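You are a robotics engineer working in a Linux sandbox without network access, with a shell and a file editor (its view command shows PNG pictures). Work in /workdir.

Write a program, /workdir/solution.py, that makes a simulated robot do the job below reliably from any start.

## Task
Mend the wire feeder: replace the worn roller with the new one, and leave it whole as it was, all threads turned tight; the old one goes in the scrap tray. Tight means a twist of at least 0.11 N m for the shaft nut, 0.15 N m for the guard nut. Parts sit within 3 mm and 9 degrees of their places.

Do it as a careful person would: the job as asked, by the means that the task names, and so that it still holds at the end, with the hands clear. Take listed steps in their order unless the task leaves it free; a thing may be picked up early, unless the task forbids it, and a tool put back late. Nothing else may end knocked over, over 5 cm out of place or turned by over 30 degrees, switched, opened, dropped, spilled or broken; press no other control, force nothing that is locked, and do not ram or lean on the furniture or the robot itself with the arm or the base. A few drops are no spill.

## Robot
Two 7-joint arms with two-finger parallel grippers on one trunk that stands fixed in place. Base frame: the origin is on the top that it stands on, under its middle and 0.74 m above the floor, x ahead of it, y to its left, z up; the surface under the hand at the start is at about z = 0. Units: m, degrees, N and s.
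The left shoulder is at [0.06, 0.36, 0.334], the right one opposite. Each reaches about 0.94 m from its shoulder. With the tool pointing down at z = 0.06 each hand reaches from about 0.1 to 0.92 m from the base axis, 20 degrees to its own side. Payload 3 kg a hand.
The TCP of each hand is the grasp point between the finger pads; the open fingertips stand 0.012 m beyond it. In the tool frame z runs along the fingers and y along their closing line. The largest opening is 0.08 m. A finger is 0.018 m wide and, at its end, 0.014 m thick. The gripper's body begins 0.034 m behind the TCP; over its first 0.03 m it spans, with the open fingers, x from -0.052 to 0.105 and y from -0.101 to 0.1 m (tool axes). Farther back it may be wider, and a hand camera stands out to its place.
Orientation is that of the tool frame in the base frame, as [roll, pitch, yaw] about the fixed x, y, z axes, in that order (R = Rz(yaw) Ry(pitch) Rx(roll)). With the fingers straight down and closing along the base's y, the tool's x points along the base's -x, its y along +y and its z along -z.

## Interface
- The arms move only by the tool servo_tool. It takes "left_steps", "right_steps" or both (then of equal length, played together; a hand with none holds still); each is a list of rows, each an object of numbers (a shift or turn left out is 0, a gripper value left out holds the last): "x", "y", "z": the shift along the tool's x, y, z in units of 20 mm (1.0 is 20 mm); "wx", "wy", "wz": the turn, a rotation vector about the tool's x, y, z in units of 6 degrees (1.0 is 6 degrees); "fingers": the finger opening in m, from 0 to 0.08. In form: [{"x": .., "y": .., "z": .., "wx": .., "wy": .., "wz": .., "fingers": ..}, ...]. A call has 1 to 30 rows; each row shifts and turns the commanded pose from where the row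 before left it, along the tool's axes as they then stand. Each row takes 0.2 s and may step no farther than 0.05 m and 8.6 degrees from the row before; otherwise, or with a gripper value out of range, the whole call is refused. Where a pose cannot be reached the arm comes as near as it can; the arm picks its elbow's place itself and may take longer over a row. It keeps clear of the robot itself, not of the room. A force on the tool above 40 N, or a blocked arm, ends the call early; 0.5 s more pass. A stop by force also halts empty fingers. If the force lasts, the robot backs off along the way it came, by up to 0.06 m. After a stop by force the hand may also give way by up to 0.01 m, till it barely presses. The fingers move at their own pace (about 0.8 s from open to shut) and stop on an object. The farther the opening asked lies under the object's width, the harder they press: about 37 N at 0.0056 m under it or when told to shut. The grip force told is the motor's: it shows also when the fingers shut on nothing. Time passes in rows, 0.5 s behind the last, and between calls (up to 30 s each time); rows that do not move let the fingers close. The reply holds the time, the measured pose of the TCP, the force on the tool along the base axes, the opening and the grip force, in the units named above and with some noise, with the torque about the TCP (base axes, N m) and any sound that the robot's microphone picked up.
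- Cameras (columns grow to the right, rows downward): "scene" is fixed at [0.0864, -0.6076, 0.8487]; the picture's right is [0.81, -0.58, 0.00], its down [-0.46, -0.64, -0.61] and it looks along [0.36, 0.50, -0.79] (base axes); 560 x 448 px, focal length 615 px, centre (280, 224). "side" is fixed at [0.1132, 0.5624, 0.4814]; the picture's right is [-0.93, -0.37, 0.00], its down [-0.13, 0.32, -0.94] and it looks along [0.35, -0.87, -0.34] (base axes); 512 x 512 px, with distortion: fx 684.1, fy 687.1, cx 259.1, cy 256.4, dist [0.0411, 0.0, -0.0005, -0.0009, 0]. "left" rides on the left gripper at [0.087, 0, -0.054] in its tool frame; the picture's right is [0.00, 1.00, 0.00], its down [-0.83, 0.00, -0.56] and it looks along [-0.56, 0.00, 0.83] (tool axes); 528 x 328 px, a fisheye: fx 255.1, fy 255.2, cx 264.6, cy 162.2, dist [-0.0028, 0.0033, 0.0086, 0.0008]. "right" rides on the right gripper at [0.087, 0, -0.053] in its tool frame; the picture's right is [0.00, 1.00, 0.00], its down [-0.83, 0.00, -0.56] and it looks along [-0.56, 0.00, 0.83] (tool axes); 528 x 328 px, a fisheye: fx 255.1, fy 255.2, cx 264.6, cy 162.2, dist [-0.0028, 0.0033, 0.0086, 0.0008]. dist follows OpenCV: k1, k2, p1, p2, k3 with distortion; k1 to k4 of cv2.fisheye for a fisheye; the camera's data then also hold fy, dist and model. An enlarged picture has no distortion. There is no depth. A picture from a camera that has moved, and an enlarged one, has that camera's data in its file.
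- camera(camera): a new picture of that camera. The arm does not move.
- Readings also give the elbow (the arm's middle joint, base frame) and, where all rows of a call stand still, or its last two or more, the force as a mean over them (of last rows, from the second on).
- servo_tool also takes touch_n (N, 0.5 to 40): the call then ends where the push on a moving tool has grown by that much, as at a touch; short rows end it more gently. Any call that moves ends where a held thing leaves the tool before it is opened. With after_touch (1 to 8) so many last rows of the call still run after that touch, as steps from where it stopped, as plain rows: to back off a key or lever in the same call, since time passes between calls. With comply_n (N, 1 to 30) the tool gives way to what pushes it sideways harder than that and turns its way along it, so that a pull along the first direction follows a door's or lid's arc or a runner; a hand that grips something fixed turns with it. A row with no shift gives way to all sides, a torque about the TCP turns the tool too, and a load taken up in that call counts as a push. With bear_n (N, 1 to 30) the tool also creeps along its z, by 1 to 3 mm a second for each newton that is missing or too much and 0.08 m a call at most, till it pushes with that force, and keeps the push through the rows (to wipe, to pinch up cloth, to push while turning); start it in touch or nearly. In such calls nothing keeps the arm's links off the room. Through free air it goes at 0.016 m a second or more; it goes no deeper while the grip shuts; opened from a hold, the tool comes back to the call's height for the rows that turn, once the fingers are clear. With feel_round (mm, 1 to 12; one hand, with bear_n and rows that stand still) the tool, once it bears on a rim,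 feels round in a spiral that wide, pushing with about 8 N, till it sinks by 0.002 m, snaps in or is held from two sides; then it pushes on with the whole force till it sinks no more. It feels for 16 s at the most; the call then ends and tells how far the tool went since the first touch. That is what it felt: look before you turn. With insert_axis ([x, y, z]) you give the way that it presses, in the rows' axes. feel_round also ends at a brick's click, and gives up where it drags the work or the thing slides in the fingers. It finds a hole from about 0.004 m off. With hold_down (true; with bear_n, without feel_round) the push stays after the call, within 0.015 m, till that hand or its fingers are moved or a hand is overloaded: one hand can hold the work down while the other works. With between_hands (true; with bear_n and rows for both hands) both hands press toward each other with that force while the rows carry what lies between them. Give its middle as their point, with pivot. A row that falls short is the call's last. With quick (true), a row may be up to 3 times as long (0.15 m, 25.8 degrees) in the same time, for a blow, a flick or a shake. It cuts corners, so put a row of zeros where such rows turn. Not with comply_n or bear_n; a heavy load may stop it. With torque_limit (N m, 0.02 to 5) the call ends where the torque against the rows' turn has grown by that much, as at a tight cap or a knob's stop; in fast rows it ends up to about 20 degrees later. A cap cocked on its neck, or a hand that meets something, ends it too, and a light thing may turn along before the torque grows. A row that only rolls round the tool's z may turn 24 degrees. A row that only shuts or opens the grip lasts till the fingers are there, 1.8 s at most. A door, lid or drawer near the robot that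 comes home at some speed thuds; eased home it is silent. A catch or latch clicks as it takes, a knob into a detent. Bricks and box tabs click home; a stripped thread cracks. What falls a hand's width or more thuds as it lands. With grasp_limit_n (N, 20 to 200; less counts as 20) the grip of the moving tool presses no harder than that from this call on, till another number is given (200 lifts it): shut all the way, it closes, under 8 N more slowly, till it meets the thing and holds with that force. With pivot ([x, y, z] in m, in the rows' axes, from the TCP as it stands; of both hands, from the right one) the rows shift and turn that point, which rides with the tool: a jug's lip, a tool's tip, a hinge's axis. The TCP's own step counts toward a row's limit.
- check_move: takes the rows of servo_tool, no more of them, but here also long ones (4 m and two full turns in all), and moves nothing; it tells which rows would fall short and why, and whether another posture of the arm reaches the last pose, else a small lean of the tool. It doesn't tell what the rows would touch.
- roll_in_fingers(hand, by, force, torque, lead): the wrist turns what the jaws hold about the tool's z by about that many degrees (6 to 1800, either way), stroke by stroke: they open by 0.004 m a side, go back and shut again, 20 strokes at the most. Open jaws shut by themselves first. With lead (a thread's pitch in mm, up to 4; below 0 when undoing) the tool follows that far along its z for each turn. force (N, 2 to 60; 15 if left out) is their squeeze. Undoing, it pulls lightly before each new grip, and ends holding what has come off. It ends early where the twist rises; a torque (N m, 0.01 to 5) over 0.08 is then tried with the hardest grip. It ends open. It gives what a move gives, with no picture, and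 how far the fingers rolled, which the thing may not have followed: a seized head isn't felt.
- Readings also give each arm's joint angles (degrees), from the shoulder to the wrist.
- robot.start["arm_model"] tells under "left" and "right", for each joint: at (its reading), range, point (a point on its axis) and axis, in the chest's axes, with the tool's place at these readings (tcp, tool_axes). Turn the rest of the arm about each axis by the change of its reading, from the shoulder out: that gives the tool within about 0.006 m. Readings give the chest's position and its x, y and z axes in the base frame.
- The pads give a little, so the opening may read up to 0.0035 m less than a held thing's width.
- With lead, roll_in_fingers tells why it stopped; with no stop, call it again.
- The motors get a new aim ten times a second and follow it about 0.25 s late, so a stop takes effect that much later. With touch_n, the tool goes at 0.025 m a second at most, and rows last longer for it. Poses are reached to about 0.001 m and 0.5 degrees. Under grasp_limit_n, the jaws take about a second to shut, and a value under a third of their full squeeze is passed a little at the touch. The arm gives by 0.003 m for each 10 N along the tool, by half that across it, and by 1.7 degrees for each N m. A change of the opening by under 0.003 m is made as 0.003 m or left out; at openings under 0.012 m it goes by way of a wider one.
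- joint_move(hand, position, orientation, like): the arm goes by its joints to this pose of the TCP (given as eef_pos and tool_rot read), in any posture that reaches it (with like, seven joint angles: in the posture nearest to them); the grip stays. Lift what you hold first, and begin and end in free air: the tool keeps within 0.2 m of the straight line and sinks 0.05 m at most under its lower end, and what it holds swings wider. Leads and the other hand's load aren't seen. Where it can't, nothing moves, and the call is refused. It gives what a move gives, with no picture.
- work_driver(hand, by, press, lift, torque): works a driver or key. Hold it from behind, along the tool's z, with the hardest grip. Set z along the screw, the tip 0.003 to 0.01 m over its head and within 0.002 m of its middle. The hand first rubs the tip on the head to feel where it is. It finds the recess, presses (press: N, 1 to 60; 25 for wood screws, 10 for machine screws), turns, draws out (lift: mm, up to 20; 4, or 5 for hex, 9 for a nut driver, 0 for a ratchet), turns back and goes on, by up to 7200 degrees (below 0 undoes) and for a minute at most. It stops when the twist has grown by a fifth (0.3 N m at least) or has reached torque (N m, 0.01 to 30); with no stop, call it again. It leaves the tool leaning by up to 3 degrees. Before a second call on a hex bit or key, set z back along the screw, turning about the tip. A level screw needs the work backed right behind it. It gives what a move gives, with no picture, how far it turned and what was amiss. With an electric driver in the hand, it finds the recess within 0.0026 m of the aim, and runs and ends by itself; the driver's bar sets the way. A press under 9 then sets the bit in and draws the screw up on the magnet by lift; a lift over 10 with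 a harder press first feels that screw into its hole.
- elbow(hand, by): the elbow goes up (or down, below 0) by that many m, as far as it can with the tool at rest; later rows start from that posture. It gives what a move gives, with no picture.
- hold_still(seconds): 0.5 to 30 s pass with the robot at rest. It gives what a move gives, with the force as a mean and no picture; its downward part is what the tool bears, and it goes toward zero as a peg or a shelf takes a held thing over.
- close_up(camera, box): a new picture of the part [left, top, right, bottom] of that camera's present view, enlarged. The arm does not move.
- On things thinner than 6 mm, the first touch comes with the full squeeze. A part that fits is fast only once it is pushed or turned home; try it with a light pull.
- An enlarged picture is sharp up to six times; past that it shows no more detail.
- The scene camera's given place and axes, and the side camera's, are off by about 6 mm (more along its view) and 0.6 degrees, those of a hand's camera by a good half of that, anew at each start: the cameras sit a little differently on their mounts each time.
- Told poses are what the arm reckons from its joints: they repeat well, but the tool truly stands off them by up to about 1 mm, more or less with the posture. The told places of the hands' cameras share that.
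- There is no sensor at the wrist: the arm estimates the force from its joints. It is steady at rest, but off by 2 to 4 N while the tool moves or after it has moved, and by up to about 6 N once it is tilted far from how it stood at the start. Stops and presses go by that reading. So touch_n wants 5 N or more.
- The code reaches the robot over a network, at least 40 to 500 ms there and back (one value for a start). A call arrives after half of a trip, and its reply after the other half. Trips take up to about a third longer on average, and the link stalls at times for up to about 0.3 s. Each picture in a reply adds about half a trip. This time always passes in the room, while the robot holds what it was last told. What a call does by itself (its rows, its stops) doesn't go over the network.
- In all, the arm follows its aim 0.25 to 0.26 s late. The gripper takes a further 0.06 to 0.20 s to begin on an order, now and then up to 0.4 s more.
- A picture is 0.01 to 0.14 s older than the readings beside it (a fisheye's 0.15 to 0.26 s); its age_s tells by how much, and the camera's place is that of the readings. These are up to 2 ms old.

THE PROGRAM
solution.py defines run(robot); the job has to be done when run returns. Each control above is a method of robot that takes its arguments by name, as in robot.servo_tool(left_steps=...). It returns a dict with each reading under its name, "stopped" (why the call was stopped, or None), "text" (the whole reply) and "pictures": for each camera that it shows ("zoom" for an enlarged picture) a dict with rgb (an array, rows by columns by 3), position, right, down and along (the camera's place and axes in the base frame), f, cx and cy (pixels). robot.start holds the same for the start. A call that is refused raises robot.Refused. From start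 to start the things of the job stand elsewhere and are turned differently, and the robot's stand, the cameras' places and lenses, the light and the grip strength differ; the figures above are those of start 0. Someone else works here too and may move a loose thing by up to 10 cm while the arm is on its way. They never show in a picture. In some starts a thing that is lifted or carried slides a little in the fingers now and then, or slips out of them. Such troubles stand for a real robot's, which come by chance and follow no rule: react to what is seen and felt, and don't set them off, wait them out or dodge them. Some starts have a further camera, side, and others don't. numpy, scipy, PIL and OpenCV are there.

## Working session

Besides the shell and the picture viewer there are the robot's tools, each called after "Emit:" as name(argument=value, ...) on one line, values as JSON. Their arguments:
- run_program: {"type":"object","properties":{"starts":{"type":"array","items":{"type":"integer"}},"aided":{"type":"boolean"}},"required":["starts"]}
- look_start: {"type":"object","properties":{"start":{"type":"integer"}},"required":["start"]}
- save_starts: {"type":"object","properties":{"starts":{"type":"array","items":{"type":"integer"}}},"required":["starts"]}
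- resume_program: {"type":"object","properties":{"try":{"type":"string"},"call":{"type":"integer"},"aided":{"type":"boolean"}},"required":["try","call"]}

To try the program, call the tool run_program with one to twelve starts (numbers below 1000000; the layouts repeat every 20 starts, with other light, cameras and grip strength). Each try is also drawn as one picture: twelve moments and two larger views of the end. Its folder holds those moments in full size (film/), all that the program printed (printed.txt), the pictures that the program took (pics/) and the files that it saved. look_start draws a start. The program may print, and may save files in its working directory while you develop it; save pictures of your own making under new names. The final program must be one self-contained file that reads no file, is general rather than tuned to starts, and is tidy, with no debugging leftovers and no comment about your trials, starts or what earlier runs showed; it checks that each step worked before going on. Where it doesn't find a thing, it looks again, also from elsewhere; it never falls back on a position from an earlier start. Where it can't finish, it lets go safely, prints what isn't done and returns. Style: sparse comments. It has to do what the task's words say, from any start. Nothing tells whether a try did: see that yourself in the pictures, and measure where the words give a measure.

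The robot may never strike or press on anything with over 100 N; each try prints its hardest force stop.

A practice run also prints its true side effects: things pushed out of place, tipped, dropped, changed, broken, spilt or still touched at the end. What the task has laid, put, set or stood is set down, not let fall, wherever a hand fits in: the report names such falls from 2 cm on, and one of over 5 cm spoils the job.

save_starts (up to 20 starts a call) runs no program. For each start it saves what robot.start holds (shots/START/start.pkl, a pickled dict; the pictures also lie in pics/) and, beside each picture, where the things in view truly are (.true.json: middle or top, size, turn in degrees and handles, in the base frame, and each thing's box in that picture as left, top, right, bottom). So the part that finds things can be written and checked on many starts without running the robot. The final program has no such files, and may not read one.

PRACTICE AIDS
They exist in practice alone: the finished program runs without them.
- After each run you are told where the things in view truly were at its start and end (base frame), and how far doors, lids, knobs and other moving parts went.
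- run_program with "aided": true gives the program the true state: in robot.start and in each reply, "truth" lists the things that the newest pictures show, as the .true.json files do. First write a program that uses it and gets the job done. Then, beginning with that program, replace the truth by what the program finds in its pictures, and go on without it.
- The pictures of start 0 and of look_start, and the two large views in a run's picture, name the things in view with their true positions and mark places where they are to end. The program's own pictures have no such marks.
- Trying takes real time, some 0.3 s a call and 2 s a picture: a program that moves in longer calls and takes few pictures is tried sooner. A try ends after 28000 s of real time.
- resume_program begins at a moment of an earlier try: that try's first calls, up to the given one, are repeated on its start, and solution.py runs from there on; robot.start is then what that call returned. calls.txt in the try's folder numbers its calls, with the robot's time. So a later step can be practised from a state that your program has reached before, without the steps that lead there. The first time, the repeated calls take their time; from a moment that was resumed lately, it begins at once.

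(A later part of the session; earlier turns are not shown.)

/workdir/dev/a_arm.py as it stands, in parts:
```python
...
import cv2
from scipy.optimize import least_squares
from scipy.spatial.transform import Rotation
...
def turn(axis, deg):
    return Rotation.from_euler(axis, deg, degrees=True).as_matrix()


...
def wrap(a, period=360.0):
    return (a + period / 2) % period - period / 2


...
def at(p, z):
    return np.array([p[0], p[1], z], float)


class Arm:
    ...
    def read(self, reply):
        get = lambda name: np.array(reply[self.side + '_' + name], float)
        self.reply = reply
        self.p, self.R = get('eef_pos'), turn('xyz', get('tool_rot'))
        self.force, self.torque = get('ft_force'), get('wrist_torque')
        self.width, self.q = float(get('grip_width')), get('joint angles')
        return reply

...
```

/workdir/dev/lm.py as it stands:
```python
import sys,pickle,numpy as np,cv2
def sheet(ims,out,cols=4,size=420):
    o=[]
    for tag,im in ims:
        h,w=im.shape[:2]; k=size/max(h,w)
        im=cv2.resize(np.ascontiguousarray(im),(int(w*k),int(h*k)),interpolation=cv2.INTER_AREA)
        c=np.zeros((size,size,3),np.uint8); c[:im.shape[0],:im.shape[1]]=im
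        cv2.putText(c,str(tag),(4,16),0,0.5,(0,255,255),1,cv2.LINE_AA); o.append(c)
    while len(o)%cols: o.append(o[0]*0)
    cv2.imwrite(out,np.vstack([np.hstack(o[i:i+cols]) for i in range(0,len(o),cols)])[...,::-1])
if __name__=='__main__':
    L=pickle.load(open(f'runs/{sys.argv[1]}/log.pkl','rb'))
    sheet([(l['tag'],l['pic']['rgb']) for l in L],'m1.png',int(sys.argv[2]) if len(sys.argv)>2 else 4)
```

```bash
mkdir -p /workdir/dev/t && cd /workdir && cat > dev/b_view.py <<'E'


class View:
    """A hand camera's picture; fix holds the camera's shift and turn on its mount (tool axes)."""

    def __init__(self, pic, tool, fix, white=None):
        self.pic, self.tool = pic, tool
        self.rgb = pic['rgb'].astype(np.float32) / (1 if white is None else white).__class__(1) if False else pic['rgb'].astype(np.float32)
        self.mount(fix)

    def mount(self, fix):
        told = np.array([self.pic['right'], self.pic['down'], self.pic['along']]).T
        self.p = np.array(self.pic['position']) + self.tool @ fix[:3]
        self.R = Rotation.from_rotvec(self.tool @ fix[3:]).as_matrix() @ told

    def project(self, points):
        pic = self.pic
        x, y, z = np.moveaxis((points - self.p) @ self.R, -1, 0)
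        if pic.get('model') == 'fisheye':
            r = np.hypot(x, y) + 1e-9
            a = np.arctan2(r, z)
            k = a * np.polyval([*pic['dist'][::-1], 1], a * a) / r
        else:
            k = 1 / np.maximum(z, 1e-6)
        return np.stack([pic['cx'] + pic['f'] * k * x, pic['cy'] + pic.get('fy', pic['f']) * k * y], -1)

    def sample(self, points):
        """Colours at a grid of points, and which of them lie in the picture."""
        uv = self.project(points).astype(np.float32)
        h, w = self.rgb.shape[:2]
        inside = (uv > 1).all(-1) & (uv < [w - 2, h - 2]).all(-1)
        return cv2.remap(self.rgb, uv, None, cv2.INTER_LINEAR), inside
E
cat > dev/t/common.py <<'E'
import sys,pickle,glob,numpy as np,cv2
sys.path.insert(0,'/workdir/dev')
from lm import sheet
np.set_printoptions(precision=4,suppress=True,linewidth=200)
def load(run): return pickle.load(open(f'/workdir/runs/{run}/log.pkl','rb'))
def truth(L):
    T={}
    for l in L:
        for t in l.get('truth') or []: T.setdefault(t['name'],t)
    return T
ST=[1,2,3,4,9,11,12,13,15,16,18,19]
E
cat > dev/t/v1.py <<'E'
from common import *
exec(open('/workdir/dev/a_arm.py').read()); exec(open('/workdir/dev/b_view.py').read())
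ims=[]
for s in ST:
    L=load(f'023_start{s}'); T=truth(L); S=T['shaft nut']['c']
    V=[View(l['pic'],l['R'],np.zeros(6)) for l in L]
    def col(v,p,r=0.004):
        g=np.mgrid[-1:1:7j,-1:1:7j].transpose(1,2,0)*r
        pts=np.concatenate([g+p[:2],np.full((7,7,1),p[2])],-1)
        c,i=v.sample(pts); return np.median(c.reshape(-1,3),0) if i.all() else np.full(3,np.nan)
    w=col(V[0],np.array([0.2,0,0]),0.02)
    print(s,'table',[col(v,np.array([0.2,0,0]),0.02).round() for v in V[:3]],'yel',(col(V[0],S*[1,1,0]+[0.06,0.07,0.045])/w).round(2),'deck',(col(V[3],S*[1,1,0]+[0.05,0.04,0.046])/w).round(2),'tray',(col(V[0],T['scrap']['c'],0.015)/w).round(2),'roller',(col(V[6],T['new roller']['c']+[0.011,0,0.008],0.002)/w).round(2),'gn',(col(V[3],T['guard nut']['c']+[0.007,0,0.009],0.002)/w).round(2))
    if s in (4,12,15,18):
        g=np.mgrid[0.0:0.75:0.002,-0.6:0.3:0.002].transpose(1,2,0)
        for v in V[:3]:
            c,i=v.sample(np.concatenate([g,np.zeros(g.shape[:2]+(1,))],-1)); ims.append((s,np.clip(c*i[...,None]/w*150,0,255).astype(np.uint8)))
sheet(ims[:9],'/workdir/m1.png',3,450)
E
cd dev/t && python3 v1.py
```

```text
1 table [array([97., 92., 80.], dtype=float32), array([111., 107.,  93.], dtype=float32), array([106., 101.,  88.], dtype=float32)] yel [1.39 1.19 0.37] deck [0.35 0.36 0.42] tray [0.42 0.69 0.56] roller [1.4  1.46 1.71] gn [1.24 1.02 0.45]
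2 table [array([136., 129., 108.], dtype=float32), array([151., 144., 122.], dtype=float32), array([121., 115.,  96.], dtype=float32)] yel [1.2  1.02 0.3 ] deck [0.36 0.38 0.43] tray [0.41 0.66 0.53] roller [1.47 1.55 1.81] gn [0.92 0.73 0.31]
3 table [array([122., 111.,  89.], dtype=float32), array([124., 113.,  91.], dtype=float32), array([96., 88., 71.], dtype=float32)] yel [1.04 0.95 0.56] deck [0.36 0.37 0.42] tray [0.41 0.61 0.52] roller [1.31 1.37 1.6 ] gn [1.28 1.07 0.47]
4 table [array([133., 121., 101.], dtype=float32), array([135., 124., 103.], dtype=float32), array([118., 108.,  91.], dtype=float32)] yel [1.01 0.93 0.57] deck [0.35 0.37 0.42] tray [0.34 0.57 0.44] roller [1.38 1.45 1.67] gn [1.24 1.03 0.47]
9 table [array([141., 131., 115.], dtype=float32), array([144., 134., 118.], dtype=float32), array([123., 114., 100.], dtype=float32)] yel [1.18 1.   0.31] deck [0.37 0.38 0.44] tray [0.33 0.55 0.42] roller [1.41 1.47 1.7 ] gn [1.08 0.87 0.37]
11 table [array([146., 131., 103.], dtype=float32), array([151., 137., 109.], dtype=float32), array([133., 120.,  95.], dtype=float32)] yel [1.31 1.12 0.34] deck [0.35 0.36 0.42] tray [0.41 0.64 0.52] roller [1.23 1.29 1.51] gn [1.3  1.11 0.49]
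12 table [array([140., 136., 126.], dtype=float32), array([150., 149., 138.], dtype=float32), array([120., 118., 108.], dtype=float32)] yel [1.13 1.01 0.51] deck [0.35 0.37 0.43] tray [0.42 0.69 0.56] roller [1.25 1.3  1.49] gn [1.31 1.11 0.53]
13 table [array([154., 133., 105.], dtype=float32), array([141., 122.,  96.], dtype=float32), array([121., 105.,  83.], dtype=float32)] yel [1.05 0.96 0.58] deck [0.28 0.29 0.33] tray [0.36 0.58 0.46] roller [1.15 1.2  1.4 ] gn [1.22 1.04 0.45]
15 table [array([127., 117., 101.], dtype=float32), array([140., 130., 113.], dtype=float32), array([123., 114.,  97.], dtype=float32)] yel [1.07 0.99 0.55] deck [0.33 0.34 0.39] tray [0.41 0.65 0.53] roller [1.27 1.35 1.56] gn [1.46 1.23 0.55]
16 table [array([126., 118., 101.], dtype=float32), array([131., 124., 107.], dtype=float32), array([123., 116., 100.], dtype=float32)] yel [1.07 0.97 0.54] deck [0.38 0.4  0.45] tray [0.38 0.61 0.49] roller [1.54 1.61 1.86] gn [0.39 0.22 0.01]
18 table [array([144., 130., 108.], dtype=float32), array([142., 129., 108.], dtype=float32), array([133., 119.,  99.], dtype=float32)] yel [1.02 0.93 0.56] deck [0.35 0.36 0.42] tray [0.42 0.62 0.53] roller [1.39 1.46 1.71] gn [0.84 0.64 0.21]
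19 table [array([123., 122., 113.], dtype=float32), array([123., 123., 115.], dtype=float32), array([108., 107., 100.], dtype=float32)] yel [1.01 0.91 0.47] deck [0.36 0.38 0.44] tray [0.33 0.54 0.42] roller [1.27 1.31 1.51] gn [1.31 1.08 0.5 ]
```

View /workdir/m1.png

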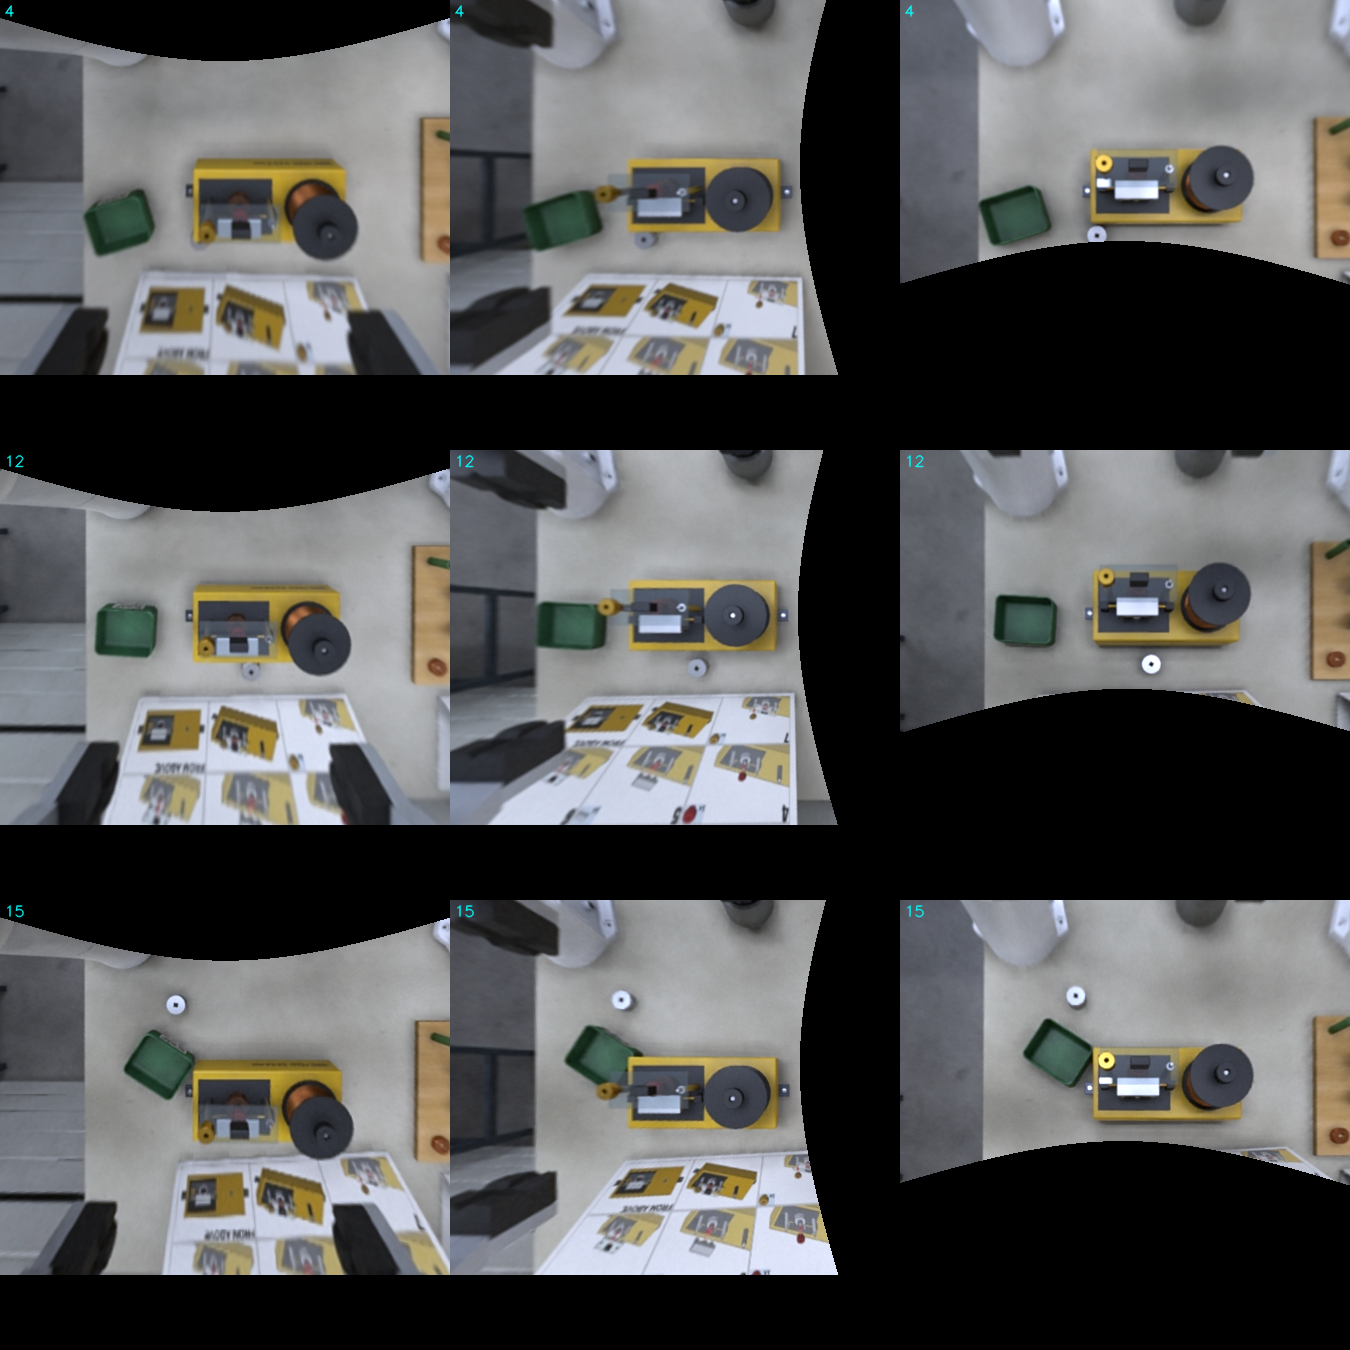

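```bash
cd /workdir/dev/t && python3 - <<'E'
from common import *
ims=[]
for r in ['012_start0','015_start0','016_start0','017_start0']:
    L=load(r); print(r,[l['tag'] for l in L])
    for l in L:
        if l['tag'] in ('shaft collar_table','shaft nut_table','roller guard_table','guard nut_table','bare-90','bare0','new_on','collar_on','sn_on','sn','worn roller_up','tray','gn_hover','pressure yoke_up','collar_hover'): ims.append((l['tag'],l['pic']['rgb']))
sheet(ims[:16],'/workdir/m1.png',4,360)
E
```

```text
012_start0 ['gn', 'guard']
015_start0 ['pressure yoke_in', 'pressure yoke_in', 'pressure yoke_up', 'sn', 'shaft collar_in', 'shaft collar_up', 'worn roller_in', 'worn roller_up', 'bare', 'tray', 'bare-90', 'bare0', 'bare-180']
016_start0 ['new roller_table', 'new_hover', 'new_after', 'new_on', 'shaft collar_table', 'collar_hover', 'collar_on', 'shaft nut_table', 'sn_hover']
017_start0 ['sn_on', 'yoke_hover', 'roller guard_table', 'guard_hover', 'guard_hover', 'guard nut_table', 'gn_hover', 'end']
```

View /workdir/m1.png

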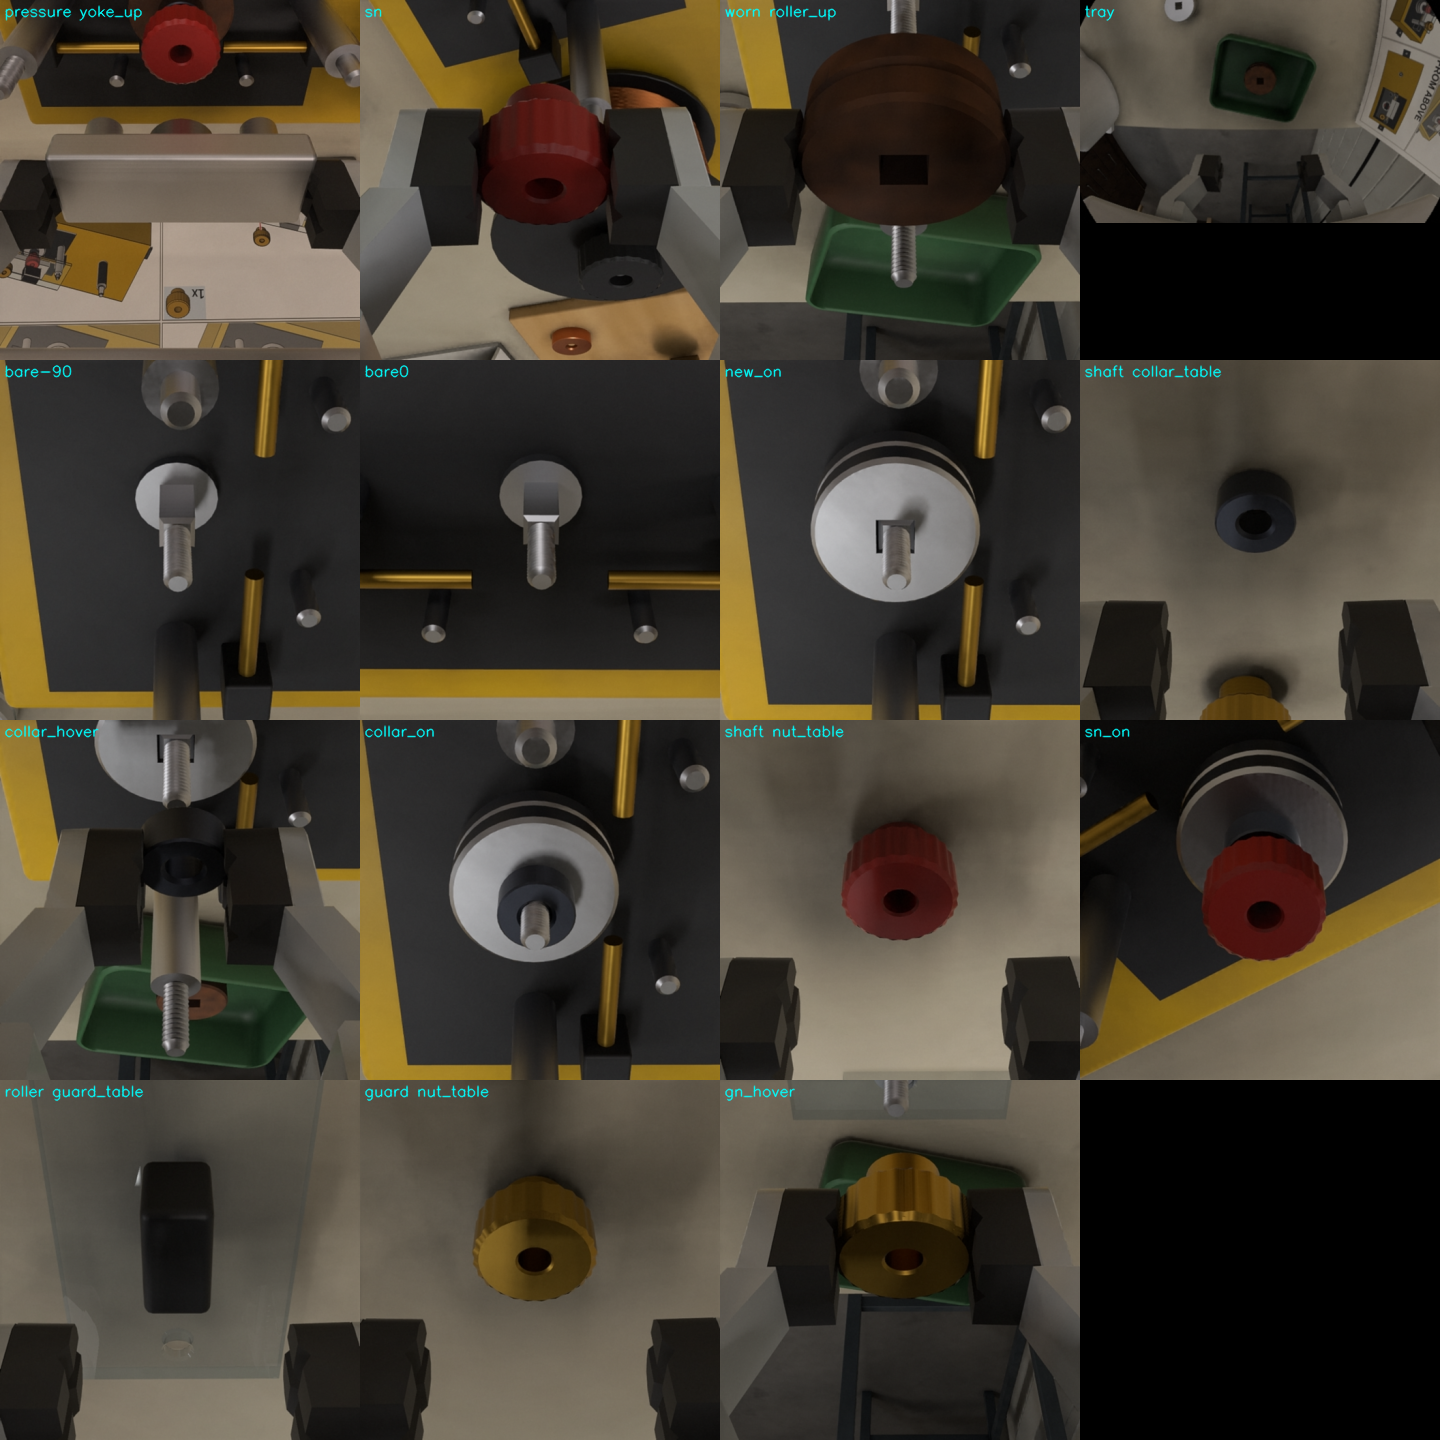

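```bash
cd /workdir && cat > dev/b_view.py <<'E'


EYE = np.array([0.087, 0.0, -0.0535])
GAZE = np.array([-0.5613, 0.0, 0.8276])


def ramp(v, lo, hi):
    return np.clip((v - lo) / (hi - lo), 0, 1)


def tones(rgb):
    """Redness, blueness and brightness of colours that are given against the table's."""
    r, g, b = np.moveaxis(rgb + 0.03, -1, 0)
    return np.log(r / g), np.log(b / g), rgb.mean(-1)


class View:
    """A hand camera's picture; fix is the camera's shift and turn on its mount, in tool axes."""

    def __init__(self, pic, tool, opening, fix, white):
        self.pic, self.tool, self.opening = pic, tool, opening
        self.rgb = (pic['rgb'] / white).astype(np.float32)
        self.mount(fix)

    def mount(self, fix):
        told = np.array([self.pic['right'], self.pic['down'], self.pic['along']]).T
        self.p = np.array(self.pic['position']) + self.tool @ fix[:3]
        self.R = Rotation.from_rotvec(self.tool @ fix[3:]).as_matrix() @ told

    def project(self, points):
        pic = self.pic
        x, y, z = np.moveaxis((points - self.p) @ self.R, -1, 0)
        if pic.get('model') == 'fisheye':
            r = np.hypot(x, y) + 1e-9
            a = np.minimum(np.arctan2(r, z), 1.3)
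            k = a * np.polyval([*pic['dist'][::-1], 1], a * a) / r
        else:
            k = 1 / np.maximum(z, 1e-3)
        return np.stack([pic['cx'] + pic['f'] * k * x, pic['cy'] + pic.get('fy', pic['f']) * k * y], -1)

    def behind_hand(self, points):
        d = (points - self.p) @ self.tool
        hidden = d @ GAZE < 0.52 * np.linalg.norm(d, axis=-1)
        for x in (0.011, -0.011):
            k = (x - EYE[0]) / np.minimum(d[..., 0], -1e-6)
            y, z = np.abs(k * d[..., 1]) - self.opening / 2, EYE[2] + k * d[..., 2]
            hidden |= (z < 0.016) & (y > -0.003) & (y < 0.035) | (z < -0.026)
        return hidden

    def sample(self, points):
        """The colours at a grid of points, and which of the points are in sight."""
        uv = self.project(points).astype(np.float32)
        h, w = self.rgb.shape[:2]
        seen = (uv > 1).all(-1) & (uv < [w - 2, h - 2]).all(-1) & ~self.behind_hand(points)
        return cv2.remap(self.rgb, uv, None, cv2.INTER_LINEAR), seen

    def trace(self, points, normals, reach, tone):
        """Where the tone rises most steeply along each normal, and by how much it does."""
        t = np.linspace(-reach, reach, 61)
        rgb, seen = self.sample(points[:, None] + t[:, None] * normals[:, None])
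        rise = gaussian_filter1d(tone(rgb), 2.0, axis=1, order=1, mode='nearest')
        row, k = np.arange(len(points)), rise[:, 1:-1].argmax(1) + 1
        a, b, c = rise[row, k - 1], rise[row, k], rise[row, k + 1]
        shift = t[k] + (t[1] - t[0]) * np.clip((c - a) / (2 * (2 * b - a - c) + 1e-9), -1, 1)
        return points + shift[:, None] * normals, 5 * b * seen.all(1)
E
sed -i 's/^from scipy.optimize import least_squares/from scipy.ndimage import distance_transform_edt, gaussian_filter1d\nfrom scipy.optimize import least_squares, minimize/' dev/a_arm.py
cat > dev/t/v2.py <<'E'
from common import *
exec(open('/workdir/dev/a_arm.py').read()); exec(open('/workdir/dev/b_view.py').read())
def rim(x0,x1,y0,y1,z,n=24):
    t=np.linspace(0.06,0.94,n); P=[];N=[]
    for x,s in ((x0,-1),(x1,1)): P+= [[x,y0+(y1-y0)*k,z] for k in t]; N+=[[s,0,0]]*n
    for y,s in ((y0,-1),(y1,1)): P+= [[x0+(x1-x0)*k,y,z] for k in t]; N+=[[0,s,0]]*n
    return np.array(P),np.array(N,float)
obs=[];ims=[]
for s in ST:
    L=load(f'023_start{s}'); T=truth(L); S=T['shaft nut']['c']*[1,1,0]
    v=View(L[0]['pic'],L[0]['R'],0.08,np.zeros(6),1.0)
    g=np.mgrid[0.15:0.25:0.004,-0.1:0.1:0.004].transpose(1,2,0); c,_=v.sample(np.concatenate([g,g[...,:1]*0],-1)); w=np.median(c.reshape(-1,3),0)
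    o=[]
    for l in L[3:6]:
        v=View(l['pic'],l['R'],0.08,np.zeros(6),w)
        P,N=rim(-0.036,0.06,-0.06,0.062,0.046)
        F,k=v.trace(P+S,N,0.007,lambda c:c[...,1]-c[...,2]/1.17)
        ok=k>0.05
        o.append((v,((F-v.p)@v.R)[ok],N[ok],np.repeat(np.arange(4),24)[ok],S))
        if s in(4,16):
            im=l['pic']['rgb'].copy()
            for u in v.project(F[ok]): cv2.circle(im,tuple(int(a) for a in u),2,(255,0,255),-1)
            ims.append((s,im))
    obs.append(o)
def res(x):
    out=[]
    e=x[:4]; z=x[4]
    for i,o in enumerate(obs):
        fix=x[5+6*i:11+6*i]
        for v,d,N,side,S in o:
            v.mount(fix); r=d@v.R.T; Q=v.p+r*((z-v.p[2])/r[:,2])[:,None]-S
            out.append((np.where(side<2,Q[:,0],Q[:,1])-e[side])/0.0003)
        out.append(fix/[.004,.004,.004,.007,.007,.007])
    return np.concatenate(out)
x=np.r_[-0.036,0.06,-0.06,0.062,0.046,np.zeros(6*len(obs))]
x=least_squares(res,x,loss='soft_l1',x_scale=0.001).x
r=least_squares(res,x,loss='cauchy',x_scale=0.001); x=r.x
print(x[:5]); print((x[5:].reshape(-1,6)*1000).round(1)); print(np.percentile(abs(r.fun),[50,75,90])*0.3)
sheet(ims,'/workdir/m1.png',3,400)
E
cd dev/t && time python3 v2.py
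```

```text
[ 0.0116  0.0129 -0.0011  0.0006  0.2249]
[[-90.6   0.4   2.6  -0.   -0.4   0.2]
 [-90.5   0.1   2.6  -0.7   0.2  -0.5]
 [-90.   -0.2   2.8  -1.    2.9  -0.5]
 [-91.1  -0.9   4.5   0.1  -0.3  -0. ]
 [-90.3  -0.5   2.9  -0.1   1.7   0.1]
 [-90.2  -0.3   2.6  -0.2   0.3  -0.7]
 [-87.1  -0.4  -1.3   0.1  -0.4  -0.2]
 [-90.4  -0.2   3.2   0.1  -1.    0.3]
 [-90.3  -0.1   2.1   0.7   1.2   0.6]
 [-90.3  -0.    2.8   0.1  -2.2  -0.1]
 [-90.7  -0.6   2.7  -0.8  -1.3  -0.3]
 [-90.2   0.1   2.3   0.5  -0.3   0.6]]
[0.1138 0.2707 0.8911]
real	0m5.829s
user	0m9.692s
sys	0m0.176s
```

View /workdir/m1.png

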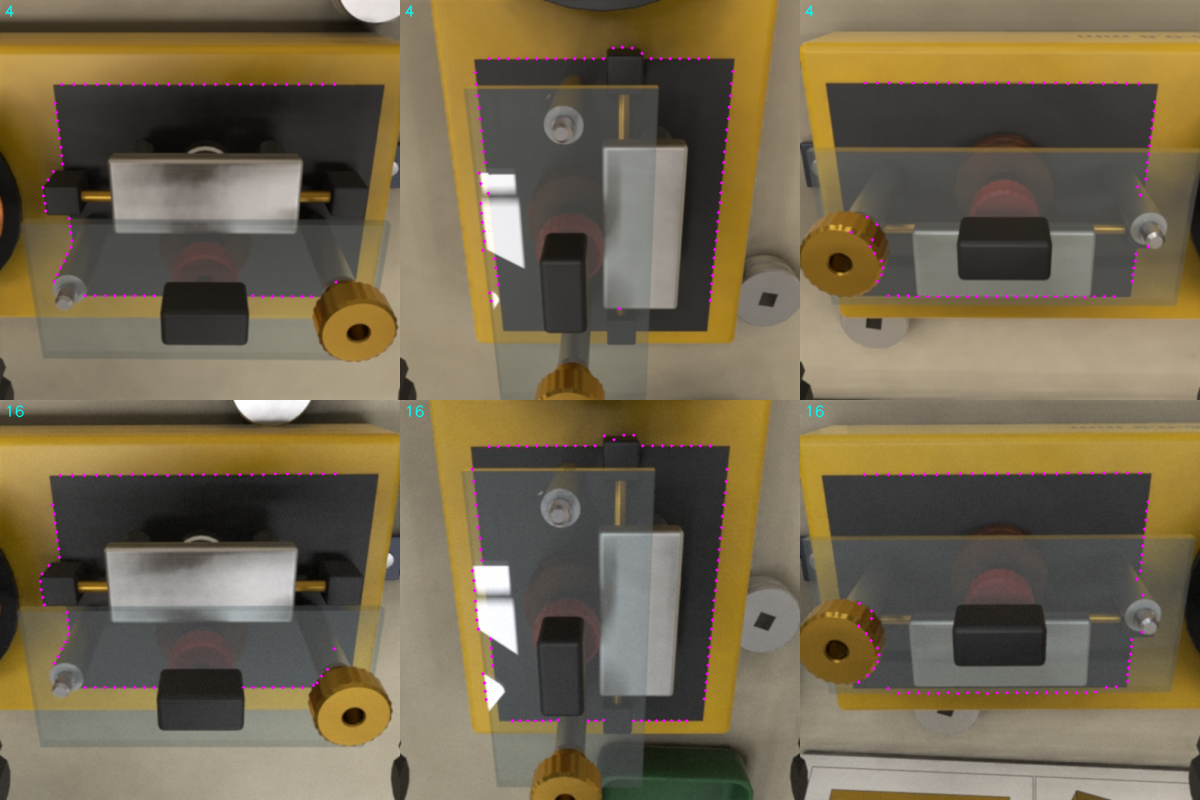

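```bash
cd /workdir/dev/t && sed -i 's/rim(-0.036,0.06,-0.06,0.062,0.046)/rim(-0.035,0.06,-0.068,0.062,0.046)/; s/e=x\[:4\]; z=x\[4\]/e=x[:4]; z=0.0453/; s/x=np.r_\[-0.036,0.06,-0.06,0.062/x=np.r_[-0.036,0.06,-0.068,0.062/' v2.py && python3 v2.py
```

```text
[ 0.0108  0.0139 -0.0022  0.0018 46.7312]
[[-119.5    0.7  176.1   -0.     1.    -0.3]
 [-119.    -2.7  177.5 -456.1   -1.7   -1.6]
 [-119.3   -0.1  176.6    1.5    0.5   -0.8]
 [-119.1   -0.8  176.5   -1.5   -0.4    0. ]
 [-118.8   -0.1  176.4   -1.7    2.1    0.4]
 [-118.9   -0.3  176.3   -0.2   -0.2    0.1]
 [-115.8   -0.5  172.1    1.     0.3    0.1]
 [-119.    -0.6  176.7    0.2    0.6   -0.4]
 [-118.4    0.1  175.7    1.8    0.1    0.3]
 [-119.1   -0.1  176.8   -0.6    2.8   -0.1]
 [-118.3   -0.9  175.8   -2.    -1.2    0.5]
 [-118.8   -0.   176.     1.4   -1.8   -0.1]]
[0.1467 0.527  0.8786]
```

```bash
cd /workdir/dev/t && python3 - <<'E'
s=open('v2.py').read()
s=s.replace("out.append((np.where(side<2,Q[:,0],Q[:,1])-e[side])/0.0003)","q=(np.where(side<2,Q[:,0],Q[:,1])-e[side])/0.0003*0.2/(v.p[2]-z); out.append(np.sign(q)*np.sqrt(np.log1p(q*q*C)/C))")
s=s.replace("x=least_squares(res,x,loss='soft_l1',x_scale=0.001).x","C=0.01; x=least_squares(res,x,x_scale=0.001).x; C=1")
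s=s.replace("loss='cauchy',","")
open('v2.py','w').write(s)
E
python3 v2.py
```

```text
[-3.7550e-02  6.1616e-02 -6.9349e-02  5.9548e-02  1.2172e+08]
[[ -0.4   1.9  -0.6  -6.2  -2.5   0.3]
 [  3.5   0.3  -4.1  -5.1   0.3   5.7]
 [ -1.9  -3.9   2.8  -2.7  -6.5  -3.6]
 [ -0.7  -1.    3.    4.2  -1.6   2.5]
 [  2.2   1.3   2.5   2.2   0.8  -0.7]
 [ -3.5   0.4  -0.   -7.3   6.    2.5]
 [  6.7   1.2  -9.    6.3  -1.5  -0.1]
 [ -4.1   0.9   3.7   4.4   1.7   3.4]
 [  5.5  -0.2  -3.6   0.4  -2.7  -3. ]
 [ -4.1   0.5  -0.5   2.4   1.2   2.9]
 [  3.9   1.1   6.1   7.1 -10.4   5.4]
 [ -0.5  -0.6   1.2  -0.1  -3.9  -1.8]]
[0.161  0.3761 0.6914]
```

```bash
cd /workdir && cat > dev/c_find.py <<'E'


def yellow(rgb):
    red, blue, _ = tones(rgb)
    return ramp(-blue, 0.3, 0.6) * ramp(red, 0.62, 0.45) * ramp(red, -0.1, 0.05)


def green(rgb):
    return ramp(-tones(rgb)[0], 0.15, 0.35)


def crimson(rgb):
    red, blue, _ = tones(rgb)
    return ramp(red + blue, 0.3, 0.7) * ramp(red, 0.2, 0.5)


def rust(rgb):
    red, blue, _ = tones(rgb)
    return ramp(red, 0.15, 0.35) * ramp(blue, -0.7, -0.5)


def black(rgb):
    red, blue, light = tones(rgb)
    return ramp(light + 0.5 * np.maximum(np.abs(red), -blue) - 0.6 * np.clip(blue, 0, 0.3), 0.5, 0.25)


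def steel(rgb):
    red, blue, light = tones(rgb)
    return ramp(blue, 0.04, 0.13) * ramp(light, 0.5, 0.8)


def grid(centre, half, res, z):
    t = np.arange(-round(half / res), round(half / res) + 1) * res
    return np.stack(np.broadcast_arrays(centre[0] + t[:, None], centre[1] + t, z), -1)


def blend(views, points, tone, unseen=0.0):
    total, count = 0.0, 0
    for view in views:
        rgb, seen = view.sample(points)
        total, count = total + tone(rgb) * seen, count + seen
    return np.where(count > 0, total / np.maximum(count, 1), unseen).astype(np.float32)


def slab(points, centre, half, yaw=0.0):
    """Level distance to a rectangle, below 0 inside it."""
    d = np.abs((points[..., :2] - np.asarray(centre)[:2]) @ turn('z', yaw)[:2, :2]) - half
    return np.linalg.norm(np.maximum(d, 0), axis=-1) + np.minimum(d.max(-1), 0)


def share(mask):
    return (mask / max(mask.sum(), 1)).astype(np.float32)


def best_match(image, points, stencils, allowed=1.0):
    """Score, place and key of the best among (key, stencil) pairs."""
    best = (-np.inf, None, None)
    for key, stencil in stencils:
        score = cv2.filter2D(image, -1, stencil, borderType=cv2.BORDER_CONSTANT) * allowed
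        cell = np.unravel_index(score.argmax(), score.shape)
        if score[cell] > best[0]:
            best = (float(score[cell]), points[cell], key)
    return best


def find_feeder(views):
    """Score, foot of the shaft and heading of the feeder, roughly."""
    points, local = grid(WORK, 0.42, 0.004, DECK), grid((0, 0), 0.2, 0.004, 0)

    def stencil(yaw):
        q = local @ turn('z', yaw)
        box, deck = slab(q, *CASE), slab(q, *PLATE)
        spool = np.linalg.norm(q[..., :2] - SPOOL, axis=-1)
        frame = (box < 0) & (deck > 0) & (spool > 0.055)
        return share(frame) - 0.5 * share(deck < 0) - 0.25 * share(spool < 0.035) - 0.25 * share((box > 0) & (box < 0.025))

    image = blend(views, points, yellow)
    yaw = best_match(image, points, ((a, stencil(a)) for a in range(-180, 180, 6)))[2]
    score, p, yaw = best_match(image, points, ((a, stencil(a)) for a in range(yaw - 5, yaw + 6)))
    return score, at(p, 0), yaw


def fit_deck(views, shaft, yaw, fix):
    """Fits the feeder's place and the camera's mount to the deck's edges; gives the share that fits."""
    centre, half = np.array(PLATE[0]), np.array(PLATE[1])
    normals = np.repeat([[1, 0], [-1, 0], [0, 1], [0, -1]], 24, axis=0)
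    along = np.tile(np.linspace(-0.9, 0.9, 24), 4)[:, None] * normals[:, ::-1]
    rim = np.c_[centre + half * (normals + along), np.full(96, DECK)]
    normals = np.c_[normals, np.zeros(96)]
    x = np.r_[shaft[:2], np.radians(yaw), fix]
    pose = lambda x: (at(x, 0), turn('z', np.degrees(x[2])))

    def misses(x):
        p, R = pose(x)
        out = []
        for view, rays, used in sights:
            view.mount(x[3:])
            d = rays @ view.R.T
            hit = view.p + d * ((DECK - view.p[2]) / d[:, 2:])
            out.append((((hit - p) @ R - rim[used]) * normals[used]).sum(1))
        return np.concatenate(out)

    for reach, noise in ((0.009, 0.001), (0.005, 0.0005), (0.003, 0.0003)):
        p, R = pose(x)
        sights = []
        for view in views:
            view.mount(x[3:])
            found, step = view.trace(p + rim @ R.T, normals @ R.T, reach, lambda c: c[..., 1] - c[..., 2] / 1.17)
            used = step > 0.04
            sights.append((view, ((found - view.p) @ view.R)[used], used))
        soften = lambda e: np.sign(e) * np.sqrt(np.log1p(e * e))
        prior = [0.003] * 3 + [0.006] * 3
        x = least_squares(lambda x: np.r_[0.5 * soften(misses(x) / noise), x[3:] / prior], x, x_scale=0.001).x
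    return (np.abs(misses(x)) < 0.001).sum() / (96 * len(views)), at(x, 0), np.degrees(x[2]), x[3:]


def find_tray(views, near, span):
    points, local = grid(near, span + 0.08, 0.002, 0.022), grid((0, 0), 0.09, 0.002, 0)

    def stencil(yaw):
        d = slab(local, (0, 0), TRAY, yaw)
        return share(d < 0) - 0.5 * share((d > 0) & (d < 0.015))

    score, p, yaw = best_match(blend(views, points, green, 0.3), points, ((a, stencil(a)) for a in range(0, 180, 4)))
    return score, at(p, 0), yaw


def table_map(views):
    """Which cells of the map show bare table in at least one of the views."""
    bare = np.zeros(MAP.shape[:2], np.uint8)
    for view in views:
        rgb, seen = view.sample(MAP)
        red, blue, light = tones(cv2.GaussianBlur(rgb, (0, 0), 1.0))
        plain = seen & (np.abs(red) < 0.07) & (blue < 0.07) & (blue > -0.12) & (light > 0.45)
        bare |= cv2.morphologyEx(plain.astype(np.uint8), cv2.MORPH_OPEN, np.ones((5, 5), np.uint8))
    _, labels, stats, _ = cv2.connectedComponentsWithStats(bare, connectivity=4)
    return labels == 1 + stats[1:, cv2.CC_STAT_AREA].argmax()
E
cat > dev/c_const.py <<'E'


# The feeder's measures, from the foot of its shaft, with y toward the spool.
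DECK = 0.0453
CASE = ((0.012, 0.05), (0.06, 0.13))
PLATE = ((0.012, -0.0049), (0.0496, 0.0645))
SPOOL = (0.012, 0.13)
TRAY = (0.055, 0.045)
WORK = (0.35, -0.15)
CELL = 0.004
E
echo "MAP = grid(WORK, 0.5, CELL, 0.0)" > /tmp/m.py
cat >> dev/t/common.py <<'E'
def src(*n): return ''.join(open(f'/workdir/dev/{k}.py').read() for k in n)
E
cat > dev/t/v3.py <<'E'
from common import *
import time
exec(src('a_arm','c_const','b_view','c_find')); MAP = grid(WORK, 0.5, CELL, 0.0)
ims=[]
for s in ST:
    L=load(f'023_start{s}'); T=truth(L); S=T['shaft nut']['c']*[1,1,0]
    V=[View(l['pic'],l['R'],0.08,np.zeros(6),1.0) for l in L[:3]]
    w=np.median(np.concatenate([c[k] for c,k in (v.sample(grid((0.25,-0.1),0.2,0.005,0)) for v in V)]),0)
    V=[View(l['pic'],l['R'],0.08,np.zeros(6),w) for l in L]
    t=time.time()
    sc,p,yaw=find_feeder(V[:3]); t1=time.time()
    q,p2,yaw2,fix=fit_deck(V[3:6],p,yaw,np.zeros(6)); t2=time.time()
    for v in V: v.mount(fix)
    ts,tp,ty=find_tray(V[:3],WORK,0.35)
    print(s,w,'feeder %.2f'%sc,((p-S)*1e3)[:2].round(0),yaw,'fit %.2f'%q,((p2-S)*1e3)[:2].round(1),'%.2f'%yaw2,(fix*1e3).round(1),'tray %.2f'%ts,((tp-T['scrap']['c'])*1e3)[:2].round(0),wrap(ty-T['scrap']['yaw'],180),'%.1f %.1f %.1f'%(t1-t,t2-t1,time.time()-t2))
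    m=table_map(V[:3]); c,k=V[0].sample(MAP); im=np.clip(c*150,0,255).astype(np.uint8); im[m]=im[m]*[0.5,1,1]; ims.append((s,im))
sheet(ims,'/workdir/m1.png',4,350)
E
cd dev/t && python3 v3.py
```

```text
1 [106.0283 100.1948  85.3916] feeder 0.42 [-0. -4.] 0 fit 0.78 [ 0.6 -0.6] 0.14 [-0.7  2.7 -0.7 -3.6 -3.5 -1.5] tray 0.85 [3. 1.] 1.0 0.5 0.1 1.0
2 [136.5    128.9922 107.5347] feeder 0.51 [-2.  4.] 1 fit 0.80 [0.2 0.1] 0.40 [ 3.5  0.4 -4.1 -1.3  0.7 -0.3] tray 0.90 [ 3. -2.] 1.0 0.5 0.1 1.1
3 [109.9268  99.3716  77.6875] feeder 0.48 [2. 8.] 1 fit 0.60 [2.5 2.9] -0.17 [ 0.1 -0.1  2.9  2.1 -4.2  0.4] tray 0.89 [1. 3.] 2.0 0.4 0.1 1.0
4 [131.165  118.9507  97.9375] feeder 0.53 [2. 4.] 1 fit 0.81 [ 0.2 -0.1] 0.07 [-0.7 -0.9  2.7  5.1 -1.2  1.1] tray 0.89 [0. 0.] 1.0 0.4 0.0 0.9
9 [137.3965 126.2134 109.833 ] feeder 0.54 [-2.  2.] 1 fit 0.80 [-0.1  0. ] -0.05 [ 2.1  0.9  2.3  0.5  1.9 -0.2] tray 0.88 [ 0. -2.] -2.0 0.3 0.0 0.9
11 [140.8145 125.3125  97.3535] feeder 0.51 [-0.  2.] 1 fit 0.72 [ 0.5 -0.3] 0.30 [-3.5  1.2 -0.4 -2.   6.3 -0.8] tray 0.85 [-0. -2.] 1.0 0.4 0.0 0.9
12 [137.9473 134.916  123.2812] feeder 0.58 [-0.  4.] 0 fit 0.80 [-0.2  0.1] -0.07 [ 6.9  0.5 -9.1  2.7 -1.8  0.3] tray 0.90 [0. 0.] 1.0 0.3 0.0 0.8
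13 [135.3945 115.9912  90.1055] feeder 0.48 [-2.  4.] -2 fit 0.79 [-0.3 -0.2] 0.12 [-4.  -0.4  3.4  0.6  1.1  0.3] tray 0.87 [ 0. -1.] -1.0 0.4 0.0 0.8
15 [126.4624 116.0332  98.1562] feeder 0.56 [-2.  4.] 1 fit 0.80 [-0.3  0.6] -0.12 [ 5.8  0.4 -3.8  3.1 -2.5  0.2] tray 0.87 [-1.  2.] -1.0 0.3 0.0 0.8
16 [127.0771 118.6152 101.    ] feeder 0.47 [-2.  4.] -1 fit 0.75 [ 0.3 -0.4] 0.14 [-4.1  0.3 -0.6  1.8  0.4  0.2] tray 0.89 [2. 0.] 0.0 0.3 0.0 0.9
18 [134.793  120.2197  97.875 ] feeder 0.50 [-2.  4.] 1 fit 0.80 [-0.4 -0.3] 0.20 [ 1.9 -1.1  4.9  0.3  0.4  0.4] tray 0.88 [-0.  0.] 2.0 0.4 0.1 0.9
19 [116.2222 114.2437 104.4277] feeder 0.48 [-2.  4.] 1 fit 0.80 [ 0.  -0.1] -0.12 [-0.7 -0.5  0.9 -0.8 -2.8  0.1] tray 0.89 [-2. -1.] 1.0 0.4 0.0 0.9
```

View /workdir/m1.png

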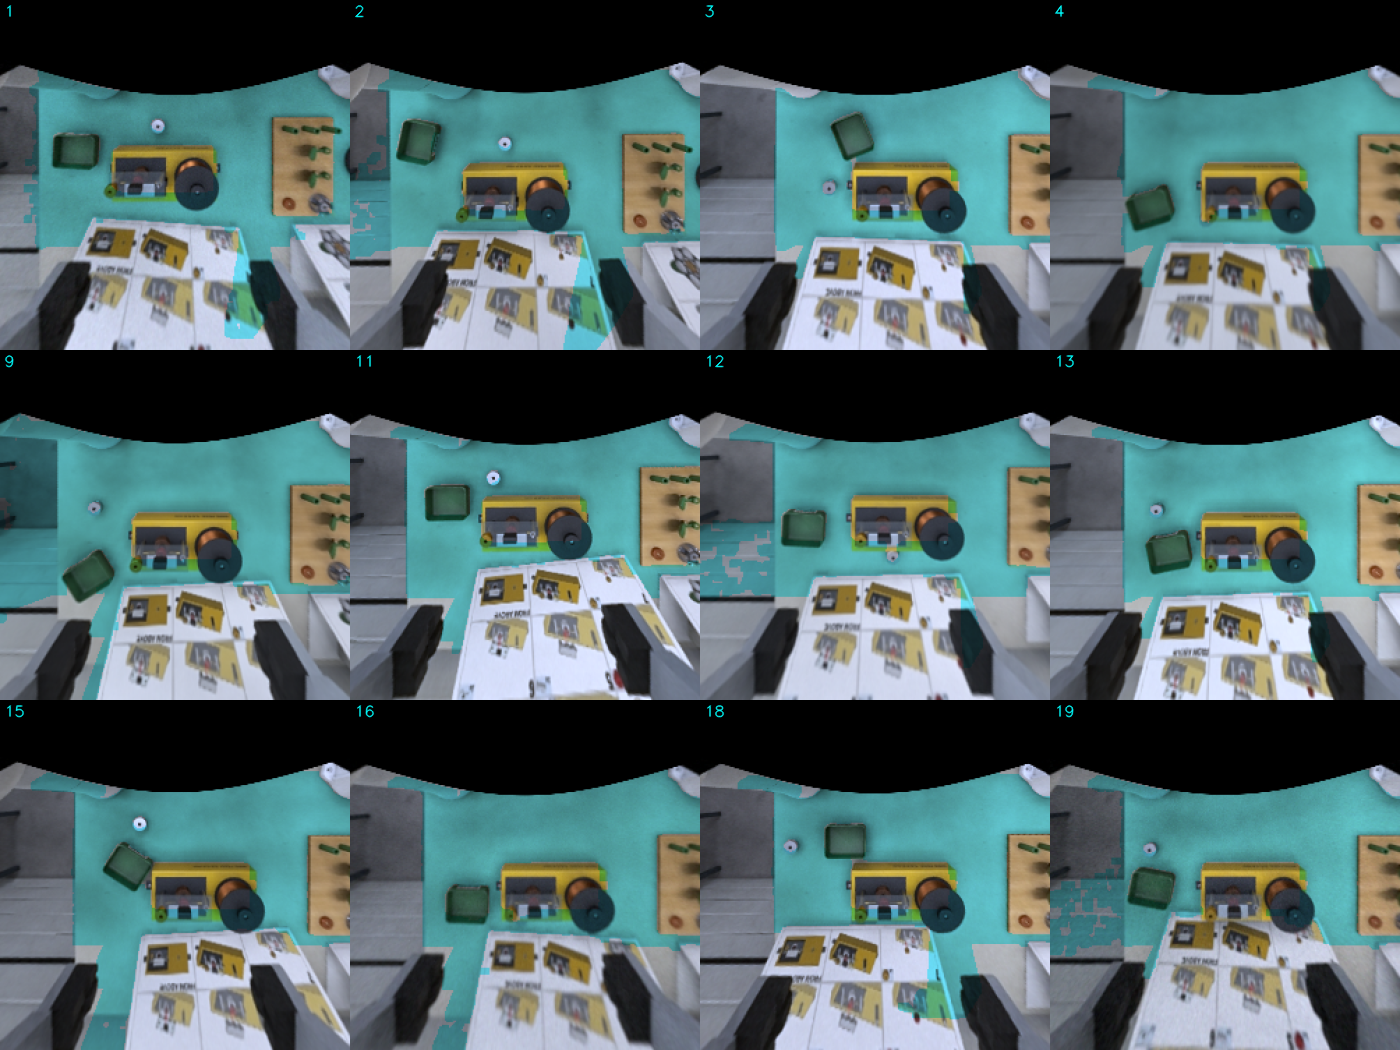

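```bash
cd /workdir/dev/t && cat > v4.py <<'E'
from common import *
exec(src('a_arm','c_const','b_view','c_find'))
ims=[]
def draw(im,c,half,res,rects):
    for (cx,cy),(hx,hy) in rects:
        f=lambda x,y:(int(round((y-c[1]+half)/res)),int(round((x-c[0]+half)/res)))
        cv2.rectangle(im,f(cx-hx,cy-hy),f(cx+hx,cy+hy),(255,0,255),1)
L=load('023_start4'); S=np.array([0.368,-0.13,0]); fix=np.array([-0.7,-0.9,2.7,5.1,-1.2,1.1])/1e3
for k,z in((1,0.045),(2,0.045),(4,0.062),(3,0.062)):
    v=View(L[k]['pic'],L[k]['R'],0.08,fix,1.0); c=np.array([0.012,0.05 if k<3 else 0]); half=0.17 if k<3 else 0.085; res=half/340
    im=np.clip(v.sample(grid(S[:2]+c,half,res,z))[0]*1.5,0,255).astype(np.uint8)
    draw(im,c,half,res,[((0.012,0.055),(0.06,0.131)),PLATE,((0.012,0.055),(0.011,0.153))] if k<3 else [((0.021,0.06),(0.006,0.006)),((0.021,-0.06),(0.006,0.006))]); ims.append((k,im))
sheet(ims,'/workdir/m1.png',2,681)
E
python3 v4.py
```

```text
(no output)
```

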